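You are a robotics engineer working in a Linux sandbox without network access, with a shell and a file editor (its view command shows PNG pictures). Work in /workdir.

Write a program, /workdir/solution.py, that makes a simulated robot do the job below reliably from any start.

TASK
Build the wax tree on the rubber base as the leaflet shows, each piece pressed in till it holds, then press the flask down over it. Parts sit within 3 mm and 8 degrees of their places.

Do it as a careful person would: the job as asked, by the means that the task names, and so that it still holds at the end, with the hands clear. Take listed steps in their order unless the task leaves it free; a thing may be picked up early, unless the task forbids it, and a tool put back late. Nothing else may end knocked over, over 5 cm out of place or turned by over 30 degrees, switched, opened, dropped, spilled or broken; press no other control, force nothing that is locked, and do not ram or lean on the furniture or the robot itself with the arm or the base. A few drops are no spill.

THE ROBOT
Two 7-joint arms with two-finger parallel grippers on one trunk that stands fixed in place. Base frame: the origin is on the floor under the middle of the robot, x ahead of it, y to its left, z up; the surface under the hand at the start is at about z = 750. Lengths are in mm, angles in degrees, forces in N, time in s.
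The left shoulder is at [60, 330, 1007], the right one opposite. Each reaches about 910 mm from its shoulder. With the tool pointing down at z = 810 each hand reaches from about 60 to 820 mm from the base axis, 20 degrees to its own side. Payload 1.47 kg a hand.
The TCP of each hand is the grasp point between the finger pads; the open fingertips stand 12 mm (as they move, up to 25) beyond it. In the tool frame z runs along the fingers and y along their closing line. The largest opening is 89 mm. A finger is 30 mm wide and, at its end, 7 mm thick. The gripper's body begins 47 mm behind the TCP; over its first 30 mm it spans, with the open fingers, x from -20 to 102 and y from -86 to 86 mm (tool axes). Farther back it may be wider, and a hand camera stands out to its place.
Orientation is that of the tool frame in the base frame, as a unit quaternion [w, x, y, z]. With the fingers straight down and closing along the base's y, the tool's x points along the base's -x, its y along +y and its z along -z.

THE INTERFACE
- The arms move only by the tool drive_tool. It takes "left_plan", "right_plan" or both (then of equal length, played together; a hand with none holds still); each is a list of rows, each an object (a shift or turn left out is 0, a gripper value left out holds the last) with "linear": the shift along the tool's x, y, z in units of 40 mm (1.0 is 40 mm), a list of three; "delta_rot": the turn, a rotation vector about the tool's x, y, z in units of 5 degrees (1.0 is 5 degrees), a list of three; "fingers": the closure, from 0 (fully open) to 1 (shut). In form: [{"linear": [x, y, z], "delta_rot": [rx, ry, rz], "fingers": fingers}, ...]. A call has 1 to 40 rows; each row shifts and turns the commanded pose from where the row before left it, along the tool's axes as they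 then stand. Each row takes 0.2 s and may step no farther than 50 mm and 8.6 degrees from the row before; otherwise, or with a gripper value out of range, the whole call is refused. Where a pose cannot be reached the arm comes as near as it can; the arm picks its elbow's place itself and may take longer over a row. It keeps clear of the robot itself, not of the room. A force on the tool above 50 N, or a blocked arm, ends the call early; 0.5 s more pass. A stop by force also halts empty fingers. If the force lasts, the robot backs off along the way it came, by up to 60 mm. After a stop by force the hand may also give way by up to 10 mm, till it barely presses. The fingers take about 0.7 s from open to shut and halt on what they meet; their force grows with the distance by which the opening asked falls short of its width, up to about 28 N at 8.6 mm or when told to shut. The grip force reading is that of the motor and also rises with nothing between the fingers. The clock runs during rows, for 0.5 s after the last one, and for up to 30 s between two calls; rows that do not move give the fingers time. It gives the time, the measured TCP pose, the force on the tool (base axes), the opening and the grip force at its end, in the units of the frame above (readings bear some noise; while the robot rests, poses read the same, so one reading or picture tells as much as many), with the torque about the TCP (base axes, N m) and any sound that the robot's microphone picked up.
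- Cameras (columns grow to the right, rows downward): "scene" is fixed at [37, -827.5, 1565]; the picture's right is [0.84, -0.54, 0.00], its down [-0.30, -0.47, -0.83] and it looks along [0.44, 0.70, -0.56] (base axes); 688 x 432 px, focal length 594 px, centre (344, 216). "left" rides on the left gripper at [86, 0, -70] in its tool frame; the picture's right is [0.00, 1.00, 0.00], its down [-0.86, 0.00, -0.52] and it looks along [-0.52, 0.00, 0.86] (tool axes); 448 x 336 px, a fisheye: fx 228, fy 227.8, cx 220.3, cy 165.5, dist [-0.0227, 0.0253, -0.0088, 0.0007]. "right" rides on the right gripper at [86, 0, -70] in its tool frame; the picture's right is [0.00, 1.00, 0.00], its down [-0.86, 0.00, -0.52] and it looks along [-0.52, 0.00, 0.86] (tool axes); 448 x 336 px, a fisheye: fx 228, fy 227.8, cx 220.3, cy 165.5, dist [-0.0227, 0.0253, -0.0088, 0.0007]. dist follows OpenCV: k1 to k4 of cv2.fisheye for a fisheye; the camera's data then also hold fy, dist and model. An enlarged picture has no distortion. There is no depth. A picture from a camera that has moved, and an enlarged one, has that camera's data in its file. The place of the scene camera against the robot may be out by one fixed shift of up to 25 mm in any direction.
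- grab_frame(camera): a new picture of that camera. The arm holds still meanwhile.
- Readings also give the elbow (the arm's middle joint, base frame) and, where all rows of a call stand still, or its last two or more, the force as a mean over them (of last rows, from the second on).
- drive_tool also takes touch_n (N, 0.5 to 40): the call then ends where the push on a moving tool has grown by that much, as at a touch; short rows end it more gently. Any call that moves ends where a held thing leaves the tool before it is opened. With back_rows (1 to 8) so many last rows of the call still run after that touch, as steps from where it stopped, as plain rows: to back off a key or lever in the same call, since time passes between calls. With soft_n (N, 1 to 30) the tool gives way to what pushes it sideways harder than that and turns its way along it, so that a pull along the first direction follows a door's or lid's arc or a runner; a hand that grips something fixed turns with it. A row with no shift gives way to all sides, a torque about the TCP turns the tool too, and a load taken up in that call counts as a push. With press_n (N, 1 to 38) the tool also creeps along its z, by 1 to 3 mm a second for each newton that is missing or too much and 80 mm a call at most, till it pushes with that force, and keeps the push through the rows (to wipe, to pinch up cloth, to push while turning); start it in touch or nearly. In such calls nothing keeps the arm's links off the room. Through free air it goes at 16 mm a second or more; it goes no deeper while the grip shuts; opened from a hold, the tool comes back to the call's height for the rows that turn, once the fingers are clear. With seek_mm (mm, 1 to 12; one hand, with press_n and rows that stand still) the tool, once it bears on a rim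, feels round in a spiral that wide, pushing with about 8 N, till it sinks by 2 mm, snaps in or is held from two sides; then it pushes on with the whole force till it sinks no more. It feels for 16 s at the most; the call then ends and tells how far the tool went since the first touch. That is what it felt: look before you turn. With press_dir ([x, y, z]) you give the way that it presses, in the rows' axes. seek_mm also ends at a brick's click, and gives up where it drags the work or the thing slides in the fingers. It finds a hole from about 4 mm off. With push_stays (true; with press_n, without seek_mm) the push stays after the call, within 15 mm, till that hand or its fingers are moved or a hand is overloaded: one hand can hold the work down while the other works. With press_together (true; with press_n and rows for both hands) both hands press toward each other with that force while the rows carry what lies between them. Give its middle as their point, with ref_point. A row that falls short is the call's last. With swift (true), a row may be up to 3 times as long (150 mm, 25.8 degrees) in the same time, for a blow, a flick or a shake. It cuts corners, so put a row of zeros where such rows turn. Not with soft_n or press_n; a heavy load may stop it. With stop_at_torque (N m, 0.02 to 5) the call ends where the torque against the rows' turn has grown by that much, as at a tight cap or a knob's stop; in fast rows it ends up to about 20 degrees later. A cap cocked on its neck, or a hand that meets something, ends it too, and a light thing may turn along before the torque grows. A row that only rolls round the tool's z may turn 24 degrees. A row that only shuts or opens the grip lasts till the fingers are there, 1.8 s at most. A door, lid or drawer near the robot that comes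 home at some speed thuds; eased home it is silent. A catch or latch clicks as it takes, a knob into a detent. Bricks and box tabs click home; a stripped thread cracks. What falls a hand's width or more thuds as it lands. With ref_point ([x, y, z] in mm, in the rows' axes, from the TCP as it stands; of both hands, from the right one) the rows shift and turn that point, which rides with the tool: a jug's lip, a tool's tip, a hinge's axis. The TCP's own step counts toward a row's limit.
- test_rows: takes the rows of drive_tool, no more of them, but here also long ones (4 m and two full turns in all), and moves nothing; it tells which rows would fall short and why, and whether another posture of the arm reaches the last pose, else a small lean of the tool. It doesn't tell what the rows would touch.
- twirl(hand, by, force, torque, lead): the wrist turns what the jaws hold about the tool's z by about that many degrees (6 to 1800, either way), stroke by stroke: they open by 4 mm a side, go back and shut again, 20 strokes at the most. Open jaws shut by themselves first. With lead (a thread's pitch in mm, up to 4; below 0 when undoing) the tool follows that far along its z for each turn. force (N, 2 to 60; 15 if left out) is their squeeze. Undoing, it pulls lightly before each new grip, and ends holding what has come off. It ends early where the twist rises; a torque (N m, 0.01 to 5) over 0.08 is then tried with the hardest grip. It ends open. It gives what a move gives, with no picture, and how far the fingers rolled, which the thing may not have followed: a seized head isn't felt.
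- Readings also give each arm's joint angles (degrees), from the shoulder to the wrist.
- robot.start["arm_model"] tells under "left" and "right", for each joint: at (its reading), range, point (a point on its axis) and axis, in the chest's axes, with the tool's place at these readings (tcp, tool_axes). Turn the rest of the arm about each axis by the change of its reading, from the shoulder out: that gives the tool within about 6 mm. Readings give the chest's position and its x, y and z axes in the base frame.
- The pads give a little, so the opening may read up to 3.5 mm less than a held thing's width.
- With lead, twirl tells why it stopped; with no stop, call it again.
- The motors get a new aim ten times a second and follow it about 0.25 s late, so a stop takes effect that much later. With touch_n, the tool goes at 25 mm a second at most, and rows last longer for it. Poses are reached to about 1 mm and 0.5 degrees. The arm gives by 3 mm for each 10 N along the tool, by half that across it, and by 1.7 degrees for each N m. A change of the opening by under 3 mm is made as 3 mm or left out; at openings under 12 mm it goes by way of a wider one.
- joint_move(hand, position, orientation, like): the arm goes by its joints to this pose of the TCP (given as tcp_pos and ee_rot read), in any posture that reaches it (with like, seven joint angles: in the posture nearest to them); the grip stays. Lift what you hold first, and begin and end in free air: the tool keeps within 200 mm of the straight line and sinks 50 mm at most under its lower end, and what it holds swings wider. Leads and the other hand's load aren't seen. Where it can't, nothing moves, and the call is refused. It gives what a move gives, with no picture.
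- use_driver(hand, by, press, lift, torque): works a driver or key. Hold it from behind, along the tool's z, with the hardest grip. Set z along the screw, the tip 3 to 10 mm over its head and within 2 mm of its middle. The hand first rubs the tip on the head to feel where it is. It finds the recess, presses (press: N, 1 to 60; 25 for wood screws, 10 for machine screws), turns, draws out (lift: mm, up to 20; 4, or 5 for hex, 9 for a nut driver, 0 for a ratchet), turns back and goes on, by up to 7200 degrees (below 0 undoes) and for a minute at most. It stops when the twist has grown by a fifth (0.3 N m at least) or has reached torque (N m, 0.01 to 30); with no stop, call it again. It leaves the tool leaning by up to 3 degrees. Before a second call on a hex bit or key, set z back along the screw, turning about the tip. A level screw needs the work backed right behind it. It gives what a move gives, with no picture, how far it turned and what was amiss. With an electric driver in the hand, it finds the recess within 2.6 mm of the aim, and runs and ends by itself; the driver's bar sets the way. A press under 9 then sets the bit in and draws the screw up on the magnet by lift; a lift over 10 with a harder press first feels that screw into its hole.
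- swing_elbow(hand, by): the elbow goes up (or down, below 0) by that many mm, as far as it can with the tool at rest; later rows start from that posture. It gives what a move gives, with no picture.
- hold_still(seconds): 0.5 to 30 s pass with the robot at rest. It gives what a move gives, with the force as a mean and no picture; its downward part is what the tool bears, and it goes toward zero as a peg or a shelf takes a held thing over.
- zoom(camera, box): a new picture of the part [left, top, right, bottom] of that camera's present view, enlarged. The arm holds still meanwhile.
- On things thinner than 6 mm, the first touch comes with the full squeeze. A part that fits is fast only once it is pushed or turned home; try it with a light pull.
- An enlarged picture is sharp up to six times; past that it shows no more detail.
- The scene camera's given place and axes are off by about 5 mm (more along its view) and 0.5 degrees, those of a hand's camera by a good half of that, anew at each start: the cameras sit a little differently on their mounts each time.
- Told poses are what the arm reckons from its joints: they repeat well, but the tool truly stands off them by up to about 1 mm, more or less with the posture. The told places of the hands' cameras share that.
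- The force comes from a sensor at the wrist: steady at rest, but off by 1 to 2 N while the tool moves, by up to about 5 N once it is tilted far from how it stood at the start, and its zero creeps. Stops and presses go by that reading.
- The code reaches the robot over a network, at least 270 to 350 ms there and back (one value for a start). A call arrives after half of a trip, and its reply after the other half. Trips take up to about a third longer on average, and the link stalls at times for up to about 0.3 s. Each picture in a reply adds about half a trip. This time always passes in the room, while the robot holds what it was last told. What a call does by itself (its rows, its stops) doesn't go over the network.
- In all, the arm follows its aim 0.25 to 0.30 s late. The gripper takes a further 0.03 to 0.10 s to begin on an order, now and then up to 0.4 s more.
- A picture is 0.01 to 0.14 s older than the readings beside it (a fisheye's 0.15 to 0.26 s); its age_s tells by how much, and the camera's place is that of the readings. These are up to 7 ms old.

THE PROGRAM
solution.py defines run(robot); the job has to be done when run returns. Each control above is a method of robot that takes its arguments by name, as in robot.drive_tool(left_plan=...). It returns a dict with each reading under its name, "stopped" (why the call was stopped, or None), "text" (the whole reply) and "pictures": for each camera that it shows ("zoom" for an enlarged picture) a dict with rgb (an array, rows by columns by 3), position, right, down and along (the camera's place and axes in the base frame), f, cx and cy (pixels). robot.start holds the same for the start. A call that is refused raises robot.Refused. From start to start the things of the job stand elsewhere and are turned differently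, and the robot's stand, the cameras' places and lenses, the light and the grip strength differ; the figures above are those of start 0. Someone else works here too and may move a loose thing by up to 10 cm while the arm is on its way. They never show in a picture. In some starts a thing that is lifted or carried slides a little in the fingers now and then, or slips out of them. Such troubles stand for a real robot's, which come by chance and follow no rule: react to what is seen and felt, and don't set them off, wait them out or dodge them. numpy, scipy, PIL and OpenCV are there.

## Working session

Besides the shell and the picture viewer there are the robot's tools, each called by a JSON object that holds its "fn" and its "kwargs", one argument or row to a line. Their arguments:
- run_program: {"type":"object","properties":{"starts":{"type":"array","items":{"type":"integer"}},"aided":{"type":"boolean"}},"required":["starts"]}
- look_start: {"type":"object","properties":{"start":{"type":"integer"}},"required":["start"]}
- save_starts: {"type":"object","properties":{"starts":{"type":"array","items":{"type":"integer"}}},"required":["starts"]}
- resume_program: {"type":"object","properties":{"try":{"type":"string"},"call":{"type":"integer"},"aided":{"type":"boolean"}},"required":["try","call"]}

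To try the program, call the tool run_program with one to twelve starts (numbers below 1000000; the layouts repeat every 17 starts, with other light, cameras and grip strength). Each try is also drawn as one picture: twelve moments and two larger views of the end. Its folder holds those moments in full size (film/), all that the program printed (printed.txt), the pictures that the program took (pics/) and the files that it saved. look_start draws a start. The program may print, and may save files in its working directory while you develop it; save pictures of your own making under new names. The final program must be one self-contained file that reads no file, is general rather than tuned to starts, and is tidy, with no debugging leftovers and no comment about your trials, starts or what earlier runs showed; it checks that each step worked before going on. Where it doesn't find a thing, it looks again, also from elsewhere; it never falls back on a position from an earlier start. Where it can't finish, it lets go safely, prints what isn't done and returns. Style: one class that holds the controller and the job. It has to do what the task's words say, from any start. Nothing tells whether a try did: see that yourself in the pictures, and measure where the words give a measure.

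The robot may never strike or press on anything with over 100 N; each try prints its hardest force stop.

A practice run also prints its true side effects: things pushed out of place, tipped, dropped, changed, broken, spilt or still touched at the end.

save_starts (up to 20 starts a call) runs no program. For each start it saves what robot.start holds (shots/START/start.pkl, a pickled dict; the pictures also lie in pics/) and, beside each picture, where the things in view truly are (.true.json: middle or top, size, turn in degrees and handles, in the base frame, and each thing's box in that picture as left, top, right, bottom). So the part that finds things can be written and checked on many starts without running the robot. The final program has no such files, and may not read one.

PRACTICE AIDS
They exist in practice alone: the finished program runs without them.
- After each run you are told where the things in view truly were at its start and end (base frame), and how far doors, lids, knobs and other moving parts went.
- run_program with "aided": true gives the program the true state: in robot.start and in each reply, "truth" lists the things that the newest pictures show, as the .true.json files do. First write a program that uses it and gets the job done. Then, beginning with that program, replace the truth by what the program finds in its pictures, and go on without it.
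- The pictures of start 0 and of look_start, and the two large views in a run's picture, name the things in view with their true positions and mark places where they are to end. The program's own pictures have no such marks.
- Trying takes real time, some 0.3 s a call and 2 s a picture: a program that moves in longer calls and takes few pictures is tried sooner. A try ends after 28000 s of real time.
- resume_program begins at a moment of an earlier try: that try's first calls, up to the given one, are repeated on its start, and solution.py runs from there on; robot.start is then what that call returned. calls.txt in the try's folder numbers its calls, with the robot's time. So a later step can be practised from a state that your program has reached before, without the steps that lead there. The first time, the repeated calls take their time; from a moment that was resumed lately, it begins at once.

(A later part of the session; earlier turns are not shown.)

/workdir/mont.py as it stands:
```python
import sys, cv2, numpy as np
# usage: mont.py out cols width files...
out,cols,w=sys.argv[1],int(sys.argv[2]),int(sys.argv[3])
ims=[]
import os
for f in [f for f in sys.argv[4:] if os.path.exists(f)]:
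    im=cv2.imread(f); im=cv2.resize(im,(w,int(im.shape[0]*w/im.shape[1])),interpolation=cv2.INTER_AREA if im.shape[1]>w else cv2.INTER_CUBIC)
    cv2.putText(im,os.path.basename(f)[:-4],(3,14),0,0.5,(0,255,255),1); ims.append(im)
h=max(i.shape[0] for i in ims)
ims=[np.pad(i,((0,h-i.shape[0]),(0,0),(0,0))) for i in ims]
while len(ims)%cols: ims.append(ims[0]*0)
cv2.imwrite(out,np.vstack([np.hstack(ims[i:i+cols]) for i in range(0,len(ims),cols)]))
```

```bash
cd /workdir; ls runs | tail -20; wc -l src/*.py
```

```text
040_start10
040_start13
040_start41
040_start8
041_start10
041_start13
041_start41
041_start8
042_start30
042_start31
042_start32
042_start33
042_start34
042_start35
044_start32
044_start33
044_start36
044_start37
044_start38
044_start39
    75 src/a_geo.py
    95 src/b_shapes.py
   209 src/c_vision.py
   238 src/c_vision2.py
   176 src/d_arm.py
   123 src/d_grasp.py
   170 src/e1_control.py
   172 src/e2_map.py
   205 src/e3_plan.py
   273 src/e4_handle.py
   131 src/e5_job.py
  1867 total
```

```bash
cd /workdir; cat bad.sh lg.sh sh.sh; ./bad.sh 044_start36 | tail -80
```

```text
#!/bin/bash
# ./bad.sh RUN [context] -> only the trouble lines
grep -B${2:-0} "!!\|survey\|route None" /workdir/runs/$1/log.txt | grep -v "^--" | cut -c1-${3:-170}
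#!/bin/bash
# ./lg.sh RUN -> compact log
grep -v "fit \|touch row\|lower \|lift True\|pick True\|insert True\|=== \|heard: snap\|twist True\|press None.*tip.*] (" /workdir/runs/$1/log.txt | cut -c1-${2:-190}
#!/bin/bash
# ./sh.sh RUN cols width call... -> v/m.jpg
cd /workdir; r=$1; c=$2; w=$3; shift 3; f=""; for n in "$@"; do f="$f $(printf runs/$r/o%04d.jpg $n)"; done; python3 mont.py v/m.jpg $c $w $f
[38 59] survey None missing 0 wall 638 front 782 (128s)
[64 147]    !! REFUSED joint_move it found no way there; nothing moved
[437 878]   !! REFUSED joint_move it found no way there; nothing moved
[836 1702]  press_flask None l [755.6 266.9 958. ] o73.9 F[-1.2 -0.8 -0.6] !! no snap (6s)
[837 1702] move !! False l [755.7 267.  958. ] o73.9 F[-1.2 -0.8 -0.6] (70s)
[844 1716]  pick !! False l [737.2 223.4 966.8] o20.5 F[-1.5 -0.8 -0.5] (6s)
[844 1716] move !! False l [737.2 223.4 966.8] o20.5 F[-1.5 -0.8 -0.5] (6s)
[875 1767] survey None missing 0 wall 638 front 781 (48s)
[882 1802]  pick !! False l [731.  308.9 971.5] o19.6 F[-2.1 -1.  -0.8] (10s)
[882 1802] move !! False l [731.  308.9 971.5] o19.6 F[-2.1 -1.  -0.8] (10s)
[887 1810]  pick !! False l [717.3 295.2 954.7] o19.6 F[-1.8 -0.8 -0.2] (4s)
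[887 1810] move !! False l [717.3 295.2 954.7] o19.6 F[-1.8 -0.8 -0.2] (4s)
[918 1860] survey None missing 0 wall 638 front 781 (46s)
[944 1940]   search_tree !! False  (49s)
[958 1976]  pick !! False l [712.3 293.4 978.5] o20.5 F[-1.3 -1.2  0.2] (8s)
[958 1976] move !! False l [712.3 293.4 978.5] o20.5 F[-1.3 -1.2  0.2] (8s)
[963 1986]  pick !! False l [716.8 294.1 954.6] o20.5 F[-1.4 -0.9  0.5] (5s)
[963 1986] move !! False l [716.8 294.1 954.6] o20.5 F[-1.4 -0.9  0.5] (5s)
[994 2038] survey None missing 0 wall 638 front 781 (41s)
[1020 2113]   search_tree !! False  (45s)
[1034 2146]  pick !! False l [706.9 281.9 979.9] o20.5 F[-0.6 -0.9  0. ] (8s)
[1034 2146] move !! False l [706.9 281.9 979.9] o20.5 F[-0.6 -0.9  0. ] (8s)
[1041 2159]  pick !! False l [706.  265.6 974.5] o20.5 F[-0.4 -0.7 -0.4] (6s)
[1041 2159] move !! False l [706.  265.6 974.5] o20.5 F[-0.4 -0.7 -0.4] (6s)
[1072 2212] survey None missing 0 wall 638 front 781 (40s)
[1079 2247]  pick !! False l [705.7 274.6 978.4] o20.5 F[-0.7 -1.  -0.1] (11s)
[1079 2247] move !! False l [705.7 274.6 978.4] o20.5 F[-0.7 -1.  -0.1] (11s)
[1084 2255]  pick !! False l [725.9 303.3 954.2] o20.5 F[-1.7 -1.   0.1] (4s)
[1084 2255] move !! False l [725.9 303.3 954.2] o20.5 F[-1.7 -1.   0.1] (4s)
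[1115 2306] survey None missing 0 wall 638 front 781 (40s)
[1141 2384]   search_tree !! False  (45s)
[1153 2412]  pick !! False l [710.2 250.8 954.5] o19.6 F[-1.1 -1.4  0.3] (5s)
[1153 2412] move !! False l [710.2 250.8 954.5] o19.6 F[-1.1 -1.4  0.3] (5s)
[1180 2473]   search_tree !! False  (42s)
[1195 2507]  pick !! False l [709.2 287.5 978.8] o20.5 F[-1.4 -1.1  0.9] (7s)
[1195 2507] move !! False l [709.2 287.5 978.8] o20.5 F[-1.4 -1.1  0.9] (7s)
[1226 2557] survey None missing 0 wall 638 front 781 (40s)
[1233 2591]  pick !! False l [725.  305.7 970.9] o19.6 F[-1.3 -1.1 -0.2] (12s)
[1233 2591] move !! False l [725.  305.7 970.9] o19.6 F[-1.3 -1.1 -0.2] (12s)
```

```bash
cd /workdir; cat src/e5_job.py src/e4_handle.py
```

```text
    # ------------------------------------------------------------ the job

    def still_seated(self, thing):
        """Whether a thing is in the seat where it was left; the tree is sought anew if the last look left doubt."""
        if min(thing.match, self.tree.match) > TREE_MATCH:
            return True
        self.search_tree(self.hands)
        for hand in self.hands:
            self.park(self.other(hand))
            if self.overlook(hand, middle(thing), aside=130) and self.sight_thing(hand, thing, 2):
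                return True
        return False

    def seen_again(self, thing):
        """A thing of the same kind, freshly seen from close by where the map has this one; None if there is none."""
        kind, spot, known = thing.kind, middle(thing), self.things
        for hand in self.hands[::1 if spot[1] > -80 else -1]:
            self.park(self.other(hand))
            if self.overlook(hand, spot, aside=130 * (kind == 'flask')):
                for size in (420,) if kind == 'flask' else (190, 420):
                    self.refresh(self.look(hand, spot, size), flask=kind == 'flask')
                    seen = [other for other in self.things if other.kind == kind and not any(other is old for old in known)]
                    if seen:
                        return min(seen, key=lambda other: np.linalg.norm(middle(other) - spot))
                break
        return None

    def locate(self, kind):
        """The handiest loose thing of that kind; None, and it is taken off the map, if it isn't where the map has it."""
        thing = min((thing for thing in self.things if thing.kind == kind),
                    key=lambda thing: (not thing.seat, self.snags_at(middle(thing)), np.linalg.norm(middle(thing)[:2] - WORK_SPOT)))
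        found = (thing if self.still_seated(thing) else None) if thing.seat else self.seen_again(thing)
        if not found:
            self.things = [other for other in self.things if other is not thing]
            self.snags.append(middle(thing))
        return found

    def carry(self, hand, plan):
        """Lifts the load and brings it to a goal of the plan; tells whether it got there."""
        places = inverse(self.tree.pose) @ np.array([plan.goal, *plan.goals])
        for _ in range(4):
            if not self.lift(hand):
                return False
            if self.tree.match <= TREE_MATCH and plan.aim != 'table' and not self.search_tree([self.other(hand), hand]):
                return False
            self.park(self.other(hand))
            load, goals = hand.load, self.tree.pose @ places
            way = self.placing(hand, load.kind, inverse(load.sure_grip)[None], load.width, goals, self.obstacles())
            if not way and np.abs(difference(load.first_grip, load.grip)).max() > 5:
                return False
            goal, joints = (way.goal, way.putting) if way else (goals[0], plan.putting)
            if plan.aim == 'table':
                return self.set_down(hand, goal, joints)
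            if self.insert(hand, plan.seat, goal, joints):
                return True
        self.lift(hand)
        return False

    def move(self, thing, plan):
        """Carries out one move of a thing; tells whether that went as planned."""
        hand, number = plan.hand, len(self.tree.parts)
        if plan.aim == 'drag':
            return self.drag(thing, plan)
        if not self.pick(thing, plan):
            return False
        in_seat = thing.seat == number and (self.snapped or not self.snags_at(middle(thing)) % 2)
        if not (in_seat and self.twist(hand, plan.goal) or self.snapped or self.carry(hand, plan)):
            return False
        return plan.aim == 'table' or self.leave_in_seat(hand, plan)

    def leave_in_seat(self, hand, plan):
        """Lets go of the load in its seat, pressed home if that is the aim; tells whether it stays as planned."""
        kind, seat = hand.load.kind, self.seat(plan.seat)
        part = thing_at(kind, upright(hand.pose @ hand.load.grip, apply(self.tree.pose @ seat, LOOSE * Z)), 1)
        part.seat, part.parts = plan.seat, [(sunk(part.shape, DEPTHS[kind] * ('tier' not in kind)), np.eye(4))]
        if plan.aim == 'home' and kind != 'flask':
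            self.press(hand, plan.seat)
        self.release(hand)
        if kind == 'flask':
            self.press_flask(hand)
        self.things.append(part)
        there = any(self.sight_thing(hand, part, doubt) for doubt in (1, 4))
        if not (self.snapped and plan.aim == 'home'):
            return there and plan.aim == 'seat'
        self.things.pop()
        yaw = heading(part.pose[:3, 0]) - heading(self.tree.pose[:3, 0])
        self.tree.parts.append((part.parts[0][0], upright(turn(Z, wrapped(yaw, part.shape.period)), seat[:3, 3])))
        return True

    def start_tree(self, base):
        self.things = [thing for thing in self.things if thing is not base]
        self.tree = body([(SHAPES['base'], np.eye(4))], shift([*base.pose[:2, 3], TABLE]), 1)
        self.tree.pose, self.tree.match = self.tree.pose @ turn(Z, self.best_heading()), base.match

    def add_part(self):
        """Puts the next part in its place; tells whether it is home."""
        left, kind, snags, self.snapped = len(self.wanted()), self.wanted()[0], len(self.snags), False
        for _ in range(ATTEMPTS):
            if len(self.snags) > snags + 1 or not any(thing.kind == kind for thing in self.things):
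                snags = len(self.snags)
                self.survey()
                continue
            thing = self.locate(kind)
            if thing and kind == 'base':
                self.start_tree(thing)
            elif thing:
                plan = self.route(thing)
                if not (plan and self.move(thing, plan)):
                    self.snags.append(middle(thing))
                    if plan:
                        self.recover(plan.hand)
            if len(self.wanted()) < left:
                self.things = [thing for thing in self.things if thing.kind in self.wanted()]
                return True
        return False

    def build(self):
        """Does the job as far as it can be done, and leaves the hands empty and clear."""
        while self.wanted() and self.add_part():
            pass
        for hand in self.hands:
            self.park(hand)
        if self.wanted():
            print('Not done; still to be put in:', ', '.join(self.wanted()))
        else:
            print('The tree is built and the flask is pressed down over it.')


def run(robot):
    WaxTreeBuilder(robot).build()

    # ------------------------------------------------------------ watching the work

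    def held_body(self, hand, doubt, slide=(0, 0, 0)):
        """The hand's load, as a body that may have slid or swung between the pads by so much."""
        load = hand.load
        centre = hand.pose @ shift(load.spot + slide)
        play = np.array([1, 0.1, 1, 2, 3, 0.3] if load.by_faces else [1, 0.3, 1, 3, 3, 3])
        return body([(sunk(load.shape, load.sunk), shift(-load.spot) @ load.sure_grip)], centre, doubt * play, centre[:3, :3])

    def holds(self, hand):
        return hand.load is not None and hand.opening > hand.load.width / 2

    def note_grip(self, hand, held, views):
        """Notes the load's fitted pose, after a wider search if two views fit it badly; tells whether the load was found.

        One view tells distance poorly, so later fits start from what two views or a clear slide have shown.
        A ring that is held by its faces shows too little of itself to the hand's own camera alone.
        """
        load = hand.load
        if not self.holds(hand) or load.by_faces and len(views) == 1:
            return self.holds(hand)
        if held.match < 0.5 and len(views) > 1:
            guesses = [self.held_body(hand, 4, (x, 0, z)) for x in (-7, 0, 7) for z in (-16, -8, 0, 8)]
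            for guess in guesses:
                fit([guess, body(self.tree.parts, self.tree.pose, 0)], views, narrowing(8))
            best = max(guesses, key=lambda guess: guess.support)
            held = best if best.support > max(held.support, 0) + 0.15 * held.count else held
        if held.support <= 0:
            return False
        load.grip = inverse(hand.pose) @ held.pose @ held.parts[0][1]
        if len(views) > 1 or np.abs(difference(load.sure_grip, load.grip) / [2, 2, 2, 3, 3, 3]).max() > 1:
            load.sure_grip = load.grip
        return True

    def examine(self, hand):
        """Finds how the load sits between the fingers, as far as that shows; tells whether it is still there."""
        load = hand.load
        if self.holds(hand) and not load.by_faces:
            view = self.look(hand, apply(hand.pose @ load.grip, load.shape.middle), 3 * load.shape.middle[2] + 10)
            held = self.held_body(hand, 1)
            fit([held], [view], narrowing(4))
            self.note_grip(hand, held, [view])
        return self.holds(hand)

    def fit_tree(self, views, doubt, others=()):
        """Fits the tree, which may have slid by so much, along with other bodies; tells whether it is there."""
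        tree = self.tree
        before = tree.pose
        tree.pose, tree.doubt = upright(before, [*before[:2, 3], TABLE]), np.array([doubt, doubt, 0.3, 0.1, 0.1, doubt])
        seated = [thing for thing in self.things if thing.seat]
        for thing in seated:
            thing.doubt = np.array([doubt, doubt, 0.5, 3, 3, 8])
        fit([tree, *seated, *others], views, narrowing(3 * doubt))
        for thing in seated:
            thing.pose = upright(thing.pose, apply(tree.pose @ self.seat(thing.seat), LOOSE * Z))
        return tree.match > TREE_MATCH

    def sight_up(self, hand, size, doubt):
        """Fits the load and the tree in this hand's picture and the watching hand's; tells whether both are there."""
        spot, watcher = (hand.pose @ hand.load.grip)[:3, 3], self.other(hand)
        views = [self.look(hand, spot, size)]
        if watcher.station == 'watching':
            views.append(self.look(watcher, spot, size))
            views[1].doubt = 3
            fit([body(self.tree.parts, self.tree.pose, 0)], views[1:], narrowing(8))
        held = self.held_body(hand, 1.5)
        there = self.fit_tree(views, doubt, [held])
        views[-1].doubt = 0
        return there and self.note_grip(hand, held, views)

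    def tree_stays(self, hand):
        """Whether the tree is still in its place, as far as the loaded hand's camera can tell."""
        view = self.look(hand, apply(self.tree.pose, 50 * Z), 200)
        showing = outlines(view, [(shape, self.tree.pose @ pose) for shape, pose in self.tree.parts])
        return sum(len(points) for points, _ in showing) < 150 or self.fit_tree([view], 4, [self.held_body(hand, 0)])

    def search_tree(self, hands):
        """Looks from above for the tree, which may have been moved and turned; tells whether it was found."""
        before = self.tree.pose
        for hand, offset in itertools.product(hands, SURVEY_OFFSETS):
            spot = before[:3, 3] + np.multiply(offset, [1, 1, 0])
            self.park(self.other(hand))
            if not self.overlook(hand, spot):
                continue
            view = self.look(hand, spot, 420)
            screen_off(view, self.leaflet_screens())
            found = upright(before, find_base(view).pose[:3, 3])
            guesses = [body(self.tree.parts, found @ turn(Z, yaw), (3, 3, 0.3, 0.1, 0.1, 6)) for yaw in range(-180, 180, 12)]
            for guess in guesses:
                fit([guess], [view], (5, 3, 2))
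            best = max(guesses, key=lambda guess: guess.match - 3e-4 * abs(difference(before, guess.pose)[5]))
            if best.match > 0.5:
                for thing in self.things:
                    thing.pose = best.pose @ inverse(before) @ thing.pose if thing.seat else thing.pose
                self.tree.pose = best.pose
                return self.fit_tree([self.look(hand, apply(best.pose, 50 * Z), 200)], 2)
        return False

    def sight_thing(self, hand, thing, doubt):
        """Fits a thing afresh in a close picture; tells whether it still is about where it was."""
        before, view = thing.pose, self.look(hand, middle(thing), 3 * thing.shape.middle[2] + 20 + 40 * bool(thing.seat))
        if thing.seat:
            return self.fit_tree([view], doubt) and thing.match > 0.4
        thing.doubt = doubt * np.array([1.5, 1.5, 0.4, 0.1, 0.1, 1.5] if thing.kind == 'flask' else [1, 1, 2, 3, 3, 3])
        fit([thing], [view], narrowing(4 * doubt))
        self.settle(thing, view)
        return thing.match > 0.5 and np.abs(difference(before, thing.pose)).max() < 15

    # ------------------------------------------------------------ handling

    def pick(self, thing, plan):
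        """Shuts the fingers on a thing as planned; tells whether they hold it."""
        hand, grasp = plan.hand, plan.grasp
        self.park(self.other(hand))
        if not self.cruise(hand, grasp.tool @ shift(-45 * Z), plan.taking):
            return False
        self.set_opening(hand, grasp.opening)
        if not self.come_down(hand, grasp.tool @ shift(-45 * Z)):
            return False
        for back, doubt in ((15, 2), (2 * grasp.rests, 0.7)):
            if not self.sight_thing(hand, thing, doubt):
                return False
            grasp = min(plan.choose(thing), key=lambda other: np.abs(difference(grasp.tool, other.tool)).sum())
            touched = not self.glide(hand, grasp.tool @ shift(-back * Z), step=4, touch_n=TOUCH)
            if apply(inverse(grasp.tool), hand.pose[:3, 3])[2] < -back - (2 if touched else 5):
                self.glide(hand, hand.pose @ shift(-30 * Z), step=8)
                return False
        if grasp.rests:
            self.lower(hand, 6, step=0.5)
        spot = apply(inverse(hand.pose), grasp.spot) * [1, 0, 1]
        grip = shift(spot - apply(inverse(grasp.tool), grasp.spot)) @ inverse(grasp.tool) @ thing.pose
        self.set_opening(hand, 0)
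        hand.load = Record(kind=thing.kind, shape=thing.shape, width=grasp.width, by_faces=thing.kind in RINGS and grasp.width < 15,
                           spot=spot, grip=grip, first_grip=grip, sure_grip=grip, source=thing.pose, sunk=0)
        self.things = [other for other in self.things if other is not thing]
        return self.holds(hand)

    def lift(self, hand):
        """Lifts the load clear and sees how it sits; tells whether it came along."""
        hand.load.sunk = 0
        return self.holds(hand) and self.glide(hand, shift(25 * Z) @ hand.pose, step=5) and self.examine(hand)

    def twist(self, hand, goal):
        """Turns a load that stands in its seat to the goal's yaw; tells whether there was room for that."""
        now = hand.pose @ hand.load.grip
        axis, yaw = shift(now[:3, 3]), wrapped(heading(goal[:3, 0]) - heading(now[:3, 0]))
        tools = np.array([axis @ turn(Z, part) @ inverse(axis) @ hand.pose for part in np.linspace(0, yaw, int(abs(yaw) / 6.5) + 2)[1:]])
        joints, reached = solve_arm(hand.arm, tools, [hand.joints] * len(tools))
        return (reached.all() and ease(hand.arm, joints, self.wall).min() > 0
                and self.room(tools, hand.opening, self.obstacles()).min() > 0 and self.glide(hand, *tools))

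    def insert(self, hand, number, goal, joints):
        """Brings the load into a seat, as far as the goal or as it goes without force; tells whether it is in."""
        load, place = hand.load, inverse(self.tree.pose) @ goal
        depth = self.seat(number)[2, 3] + DEPTHS[load.kind] - place[2, 3]

        def over(height):
            return shift((depth + height) * Z) @ self.tree.pose @ place @ inverse(load.grip)

        def fits():
            return (np.linalg.norm(difference(hand.pose, over(0))[3:]) < 12
                    and self.room(over(-6)[None], release_opening(load.width), self.obstacles())[0] > -3)

        size, heights = (170, [155, 100, 45, 6]) if load.kind == 'flask' else (80, [20, 6])
        heights += [HOVER] * 4
        if not (self.cruise(hand, over(heights[0]), joints) and self.tree_stays(hand) and self.come_down(hand, over(heights[0]))):
            return False
        if load.kind != 'flask':
            self.watch(hand, over(HOVER))
        for above, below in zip(heights, heights[1:]):
            if not (self.sight_up(hand, size + 2 * min(above, 35), 2 if above > 6 else 1) and fits()):
                return False
            miss = difference(hand.pose @ load.grip, over(above) @ load.grip)
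            if not self.glide(hand, over(above), over(below), step=5, touch_n=TOUCH):
                return False
            if above == HOVER and np.abs(miss[:2]).max() < 0.5 and abs(miss[2]) < 1.5:
                break
        self.lower(hand, HOVER + depth, force=SEATING)
        load.sunk = (over(0) - hand.pose)[2, 3] * ('tier' not in load.kind)
        return self.snapped or self.sight_up(hand, size + 10, 1.7) and self.sits(hand, number)

    def sits(self, hand, number):
        """Whether the load's lower end is in the seat of that number; the more off its middle it seems, the deeper it has to be."""
        offset = (inverse(self.tree.pose @ self.seat(number)) @ hand.pose @ hand.load.grip)[:3, 3]
        aside = max(np.hypot(*offset[:2]), 1.5)
        return aside < 3 and -3 < offset[2] < DEPTHS[hand.load.kind] - aside

    def press(self, hand, number):
        """Pushes a part down till it snaps into the seat of that number, unless it gives way.

        A part snaps only when it is in line with its seat; a cup bends outward under the push, so a ring is leaned along with it.
        """
        kind, place, first = BUILD_ORDER[number], self.seat(number), hand.pose
        on_arm, foot = np.hypot(*place[:2, 3]) > 1, self.tree.pose @ place @ turn(Z, heading(place[:3, 3]))
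        rows = rows_through([first, foot @ turn(Y, BEND * on_arm) @ inverse(foot) @ first], 1) + [{}] * 8
        for force in PRESSES[kind] * np.array([1, HARDER]):
            if (self.snapped or hand.pose[2, 3] < first[2, 3] - DEPTHS[kind] - 3
                    or self.drive(hand, rows, press_n=float(force), press_dir=(-hand.pose[2, :3]).tolist())['stopped']):
                break

    def press_flask(self, hand):
        """Presses the flask home with a fingertip on each side of its rim.

        The arm yields outward under the push, so the fingertips stand side by side as seen from its shoulder.
        """
        above = apply(self.tree.pose @ self.seat(-1), (FLASK_LENGTH + DEPTHS['flask'] + fingertip(STRADDLE) + 35) * Z)
        outward = shift(above) @ turn(Z, heading(above - hand.arm.points[0]))
        choices = np.array(list(itertools.product((0, 6, 12, 24), range(0, 360, 15))))
        tools = np.array([outward @ turn(Y, -lean) @ turn(Z, yaw) @ turn(X, 180) @ shift(35 * Z) for lean, yaw in choices])
        joints, comfort = self.working_postures(hand, tools)
        best = np.argmax(np.minimum(comfort, self.room(tools, STRADDLE, self.obstacles())) - 0.1 * np.abs(wrapped(choices, 180)).sum(axis=1))
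        if comfort[best] < 0 or not self.travel(hand, shift(20 * Z) @ tools[best], joints[best]):
            return
        self.set_opening(hand, STRADDLE)
        if self.glide(hand, tools[best], step=8) and self.lower(hand, DEPTHS['flask'] + 4):
            self.press(hand, -1)
        any(self.glide(hand, shift(20 * Z) @ tools[best], step=8) for _ in range(2))

    def release(self, hand):
        """Opens the fingers a little and draws them back."""
        self.set_opening(hand, release_opening(hand.load.width))
        hand.load = None
        self.glide(hand, hand.pose @ shift(-30 * Z), step=8)

    def drag(self, thing, plan):
        """Sweeps the shut fingers along the table, through or against a thing; tells whether they went the whole way."""
        hand = plan.hand
        self.park(self.other(hand))
        if not self.cruise(hand, plan.tool, plan.taking):
            return False
        self.set_opening(hand, 0)
        if not self.come_down(hand, shift(25 * Z) @ plan.tool):
            return False
        self.lower(hand, 25 + plan.sinking, step=1)
        dragged = self.glide(hand, shift(plan.way) @ hand.pose, step=5, touch_n=BUMP)
        self.glide(hand, shift(30 * Z) @ hand.pose, step=5)
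        thing.pose = shift((hand.pose - plan.tool)[:3, 3] * [1, 1, 0] * (not stands(thing))) @ thing.pose
        return dragged

    def set_down(self, hand, goal, joints):
        """Puts the load on the table; tells whether it got there."""
        load = hand.load

        def over(height):
            tool = goal @ inverse(load.grip)
            return shift((TABLE + height - self.extremes(hand, tool)[:, 2].min()) * Z) @ tool

        if not self.travel(hand, over(25), joints):
            return False
        if self.examine(hand) and np.linalg.norm(difference(hand.pose, over(25))[3:]) < 20:
            self.glide(hand, over(25), over(8), step=5, touch_n=TOUCH)
        self.lower(hand, 35)
        self.things.append(thing_at(load.kind, hand.pose @ load.grip, 1))
        self.release(hand)
        return True

    def recover(self, hand):
        """Frees the hand after a move that failed; what it still holds is put on the table."""
        load = hand.load
        if self.holds(hand):
            self.park(self.other(hand))
            goals = self.free_places(thing_at(load.kind, load.source, 1))
            for grip in (load.grip, load.first_grip):
                way = self.placing(hand, load.kind, inverse(grip)[None], load.width, goals, self.obstacles())
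                if way and self.set_down(hand, way.goal @ inverse(grip) @ load.grip, way.putting):
                    return
            if self.set_down(hand, load.source @ inverse(load.first_grip) @ load.grip, None):
                return
            any(self.lower(hand, 75, step=2) for _ in range(6))
        if load:
            self.things.append(thing_at(load.kind, laid(load.kind, hand.pose[:3, 3], 0, 90), 1))
            self.release(hand)
```

```bash
cd /workdir; awk -F'[][ ]' '$2>=770 && $2<=850' runs/044_start36/log.txt | cut -c1-220; awk '$1>=800 && $1<=838' runs/044_start36/log2.txt | cut -c1-200
```

```text
[771 1545]   fit sight_thing | m0.93 n0 s0 0.2 0.9 -0.4 -0.0 -0.0 0.2
[773 1549]   fit sight_thing | m0.93 n0 s0 -0.2 -0.1 -0.1 -0.0 -0.0 -0.1
[775 1554]  pick True l [761.  -37.5 836.1] o5.5 F[-3.3 -0.9 -6.2] (11s)
[777 1556]   fit examine | m0.71 n0 s0 -0.1 -0.1 1.2 -0.2 0.3 1.0
[777 1556]  lift True l [761.7 -37.9 861.8] o5.5 F[-2.8 -1.2 -9.3] (3s)
[785 1574]   fit examine | m0.99 n0 s0 -0.2 0.2 1.4 1.0 0.6 1.9
[785 1574]   GRIP True m0.99 [ 0.1 -2.5  1.   1.1  0.3  0.8]
[787 1581]    touch row 15
[787 1581]   lower True l [502.  -40.7 902.2] o5.5 F[-0.5 -0.9 -1.8] tip[-331.4 -145.7   -1.6] (2s)
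[789 1584]  set_down True l [501.6 -40.6 932.3] o12.8 F[-0.8 -0.9 -0.3] (17s)
[789 1584] move True l [501.6 -40.6 932.3] o12.8 F[-0.8 -0.9 -0.3] (31s)
[789 1584] === part 15 flask
[794 1592] locate  flask [544.2 -39.6 825. ] tilt 0 s0.41 m0.63 (7s)
[794 1592] route  flask home 15 grasps left room 6.0 5.6 ease 17 z[ 0.1 -0.2 -1. ] take[ 31  21   0 101  17  58 -96] put[  2  36   0  77  15  61 -77] (24s)
[801 1627]   fit sight_thing | m0.86 n0 s0 0.9 0.9 -1.8 0.2 0.3 0.4
[803 1631]   fit sight_thing | m0.69 n0 s0 -0.1 -0.4 -0.6 -0.0 0.0 0.1
[805 1636]  pick True l [509.3 -15.9 902.8] o5.9 F[ 0.3 -1.3  0.1] (16s)
[807 1638]   fit examine | m0.91 n0 s0 -0.6 0.3 2.4 0.5 0.1 0.5
[807 1638]   GRIP True m0.91 [ 0.1 -1.3  2.1  0.5  0.1  0.5]
[807 1638]  lift True l [509.2 -16.1 927.7] o5.9 F[ 0.  -1.  -3.9] (3s)
[810 1644]   fit tree_stays | m0.90 n718 s610 -0.3 -0.3 0.0 0.0 0.0 0.1
[812 1647]   fit sight_up | m0.89 n75 s63 -0.0 0.1 -0.0 0.0 -0.0 -0.3 | m0.80 n0 s0 -1.0 0.2 2.5 -0.6 0.6 0.0
[812 1647]   GRIP True m0.80 [ 0.4  1.6  3.3 -0.6  0.6  0. ]
[814 1652]   fit sight_up | m0.98 n62 s60 -0.0 0.1 0.0 0.0 0.0 -0.0 | m0.79 n0 s0 -0.1 0.2 0.5 0.3 0.1 -0.0
[816 1658]   fit sight_up | m0.99 n71 s70 0.1 0.2 0.0 0.0 -0.0 -0.0 | m0.81 n0 s0 0.1 -0.1 -0.3 -0.7 2.9 -1.5
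[816 1658]   GRIP True m0.81 [ 6.   3.2  1.6 -1.   2.7 -1.4]
[818 1662]   fit sight_up | m1.00 n122 s122 -0.1 0.5 0.0 0.0 -0.0 -0.0 | m0.71 n0 s0 0.7 0.1 -0.1 -0.6 1.5 -0.8
[818 1662]   GRIP True m0.71 [ 3.9  2.1  1.  -0.6  1.5 -0.8]
[820 1665]   fit sight_up | m1.00 n129 s129 -0.0 -0.2 -0.0 0.0 0.0 -0.0 | m0.64 n0 s0 -0.1 0.2 0.2 -0.4 0.8 0.3
[820 1665]   GRIP True m0.64 [ 2.1  1.1  0.9 -0.4  0.8  0.3]
[822 1668]   fit sight_up | m1.00 n127 s127 -0.1 4.3 0.0 -0.0 0.0 -0.0 | m0.65 n0 s0 0.1 0.0 -0.0 -0.1 0.4 0.0
[824 1671]   fit sight_up | m1.00 n125 s125 -0.4 3.4 0.0 -0.0 -0.0 -0.0 | m0.65 n0 s0 0.1 -0.1 0.7 -0.1 0.4 -0.6
[826 1679]    touch row 21
[826 1679]   lower True l [715.4 243.7 920.5] o5.9 F[-1.3 -1.  -2.1] tip[ 0.6  1.  12.5] (4s)
[827 1679]   fit sight_up | m1.00 n128 s128 -0.6 4.2 0.0 -0.0 0.0 -0.0 | m0.63 n0 s0 0.1 0.0 0.0 0.3 -0.0 -0.0
[827 1679]   sits True l [715.2 243.7 920.4] o5.9 F[-1.3 -1.  -2.1] tip[-0.2 -2.3 13.5] (0s)
[827 1679]  insert True l [715.2 243.7 920.4] o5.9 F[-1.3 -1.  -2.1] (41s)
[835 1700]   lower False l [755.6 267.5 921. ] o73.9 F[-1.3 -1.  -0.1] (2s)
[836 1702]  press_flask None l [755.6 266.9 958. ] o73.9 F[-1.2 -0.8 -0.6] !! no snap (6s)
[837 1702]  fit sight_thing | m0.61 n57 s24 0.1 -0.1 0.0 0.0 0.0 0.0 | m0.81 n0 s0 -1.9 -2.4 0.5 5.8 -1.1 2.2
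[837 1702] move !! False l [755.7 267.  958. ] o73.9 F[-1.2 -0.8 -0.6] (70s)
[837 1702] recover None l [755.7 267.  958. ] o73.9 F[-1.2 -0.8 -0.6] (0s)
[837 1702] === part 15 flask
[837 1702]  still_seated True  (0s)
[837 1702] locate  flask [752.7 267.4 834.2] tilt 0 s0.00 m0.81 (0s)
[837 1702] route  flask home 15 grasps left room 6.0 5.6 ease 21 z[ 0.3  0.  -1. ] take[ 9 37  0 77 -3 50 14] put[ 9 37  0 78 -3 49 11] (1s)
[842 1711]   fit sight_thing | m0.76 n45 s28 0.2 -0.1 0.0 0.0 0.0 0.0 | m0.69 n0 s0 -0.5 9.1 0.5 0.4 -4.2 1.4
[843 1714]   touch row 7 
[844 1716]  pick !! False l [737.2 223.4 966.8] o20.5 F[-1.5 -0.8 -0.5] (6s)
[844 1716] move !! False l [737.2 223.4 966.8] o20.5 F[-1.5 -0.8 -0.5] (6s)
[844 1716] recover None l [737.2 223.4 966.8] o20.5 F[-1.5 -0.8 -0.5] (0s)
800 drive_tool l [514.4, -5.1, 945.5] o19.6 F[-0.5, -1.0, 0.0] M[0.14, -0.08, 0.0] 
801 zoom 
802 drive_tool l [511.6, -12.8, 917.0] o19.6 F[-0.3, -0.5, -0.3] M[0.06, -0.05, 0.01] 
803 zoom 
804 drive_tool l [509.2, -16.1, 902.7] o19.6 F[-0.1, -1.2, 0.0] M[0.16, -0.02, 0.0] 
805 drive_tool l [509.3, -15.9, 902.8] o5.9 F[0.3, -1.3, 0.1] M[0.18, 0.06, 0.0] 
806 drive_tool l [509.2, -15.9, 928.0] o5.9 F[0.0, -1.0, -3.9] M[0.2, 0.13, -0.02] 
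807 zoom 
808 drive_tool l [507.6, -13.9, 1119.6] o5.9 F[-0.3, -1.2, -3.4] M[0.24, 0.07, -0.01] 
809 joint_move l [650.6, 240.7, 1120.2] o5.9 F[-1.2, -1.3, -4.3] M[0.08, -0.07, 0.07] 
810 zoom 
811 drive_tool l [715.3, 235.1, 1080.3] o5.9 F[-1.1, -1.1, -4.6] M[0.04, -0.05, 0.06] 
812 zoom 
813 drive_tool l [716.5, 235.0, 1029.3] o5.9 F[-1.1, -0.7, -4.4] M[0.0, -0.05, 0.06] 
814 zoom 
815 drive_tool l [716.1, 235.7, 973.6] o5.9 F[-1.0, -1.1, -4.2] M[0.07, -0.03, 0.06] 
816 zoom 
817 drive_tool l [716.0, 236.5, 934.5] o5.9 F[-1.1, -0.7, -4.3] M[0.0, -0.06, 0.06] 
818 zoom 
819 drive_tool l [716.1, 235.0, 930.9] o5.9 F[-1.5, -1.5, -4.2] M[-0.09, -0.08, 0.02] 
820 zoom 
821 drive_tool l [716.0, 236.5, 930.6] o5.9 F[-0.6, -1.7, -4.2] M[-0.11, -0.08, 0.0] 
822 zoom 
823 drive_tool l [715.9, 239.9, 931.1] o5.9 F[-1.2, -2.3, -3.7] M[-0.1, 0.0, 0.0] 
824 zoom 
825 drive_tool l [715.4, 243.8, 931.5] o5.9 F[-0.9, -1.2, -4.2] M[-0.05, -0.01, 0.02] 
826 drive_tool l [715.4, 243.7, 920.5] o5.9 F[-1.3, -1.0, -2.1] M[0.06, -0.18, 0.07] 
827 zoom 
828 drive_tool l [715.8, 243.9, 920.7] o13.2 F[-1.8, -1.3, -0.6] M[0.08, -0.17, 0.02] 
829 drive_tool l [713.0, 247.4, 950.6] o12.8 F[-1.0, -1.0, -0.4] M[0.14, -0.16, 0.04] 
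830 drive_tool l [644.9, 253.8, 992.3] o12.8 F[-1.0, -1.1, -0.6] M[0.14, -0.17, 0.04] 
831 joint_move l [643.6, 277.4, 991.4] o12.8 F[-1.3, -0.8, 0.0] M[0.11, -0.19, 0.02] 
832 drive_tool l [756.7, 267.2, 958.9] o12.8 F[-1.4, -1.2, -0.4] M[0.17, -0.22, 0.02] 
833 drive_tool l [756.7, 267.3, 959.0] o73.9 F[-1.4, -0.9, -0.2] M[0.13, -0.22, 0.02] 
834 drive_tool l [756.2, 267.4, 937.9] o73.9 F[-1.3, -0.9, -0.4] M[0.13, -0.21, 0.02] 
835 drive_tool l [755.6, 267.5, 921.0] o73.9 F[-1.3, -1.0, -0.1] M[0.14, -0.19, 0.03] 
836 drive_tool l [755.6, 266.9, 958.0] o73.9 F[-1.2, -0.8, -0.6] M[0.12, -0.19, 0.02] 
837 zoom 
838 drive_tool l [643.9, 276.4, 984.3] o73.9 F[-1.2, -0.6, -0.2] M[0.09, -0.18, 0.0] 
```

```bash
cd /workdir; ./sh.sh 044_start36 4 440 810 812 814 816 818 820 822 824 827 837 842; ls runs/044_start36 | head -20
```

```text
calls.txt
film
film.png
log.txt
log2.txt
o0052.jpg
o0054.jpg
o0059.jpg
o0069.jpg
o0070.jpg
o0072.jpg
o0073.jpg
o0075.jpg
o0076.jpg
o0079.jpg
o0080.jpg
o0083.jpg
o0093.jpg
o0095.jpg
o0102.jpg
```

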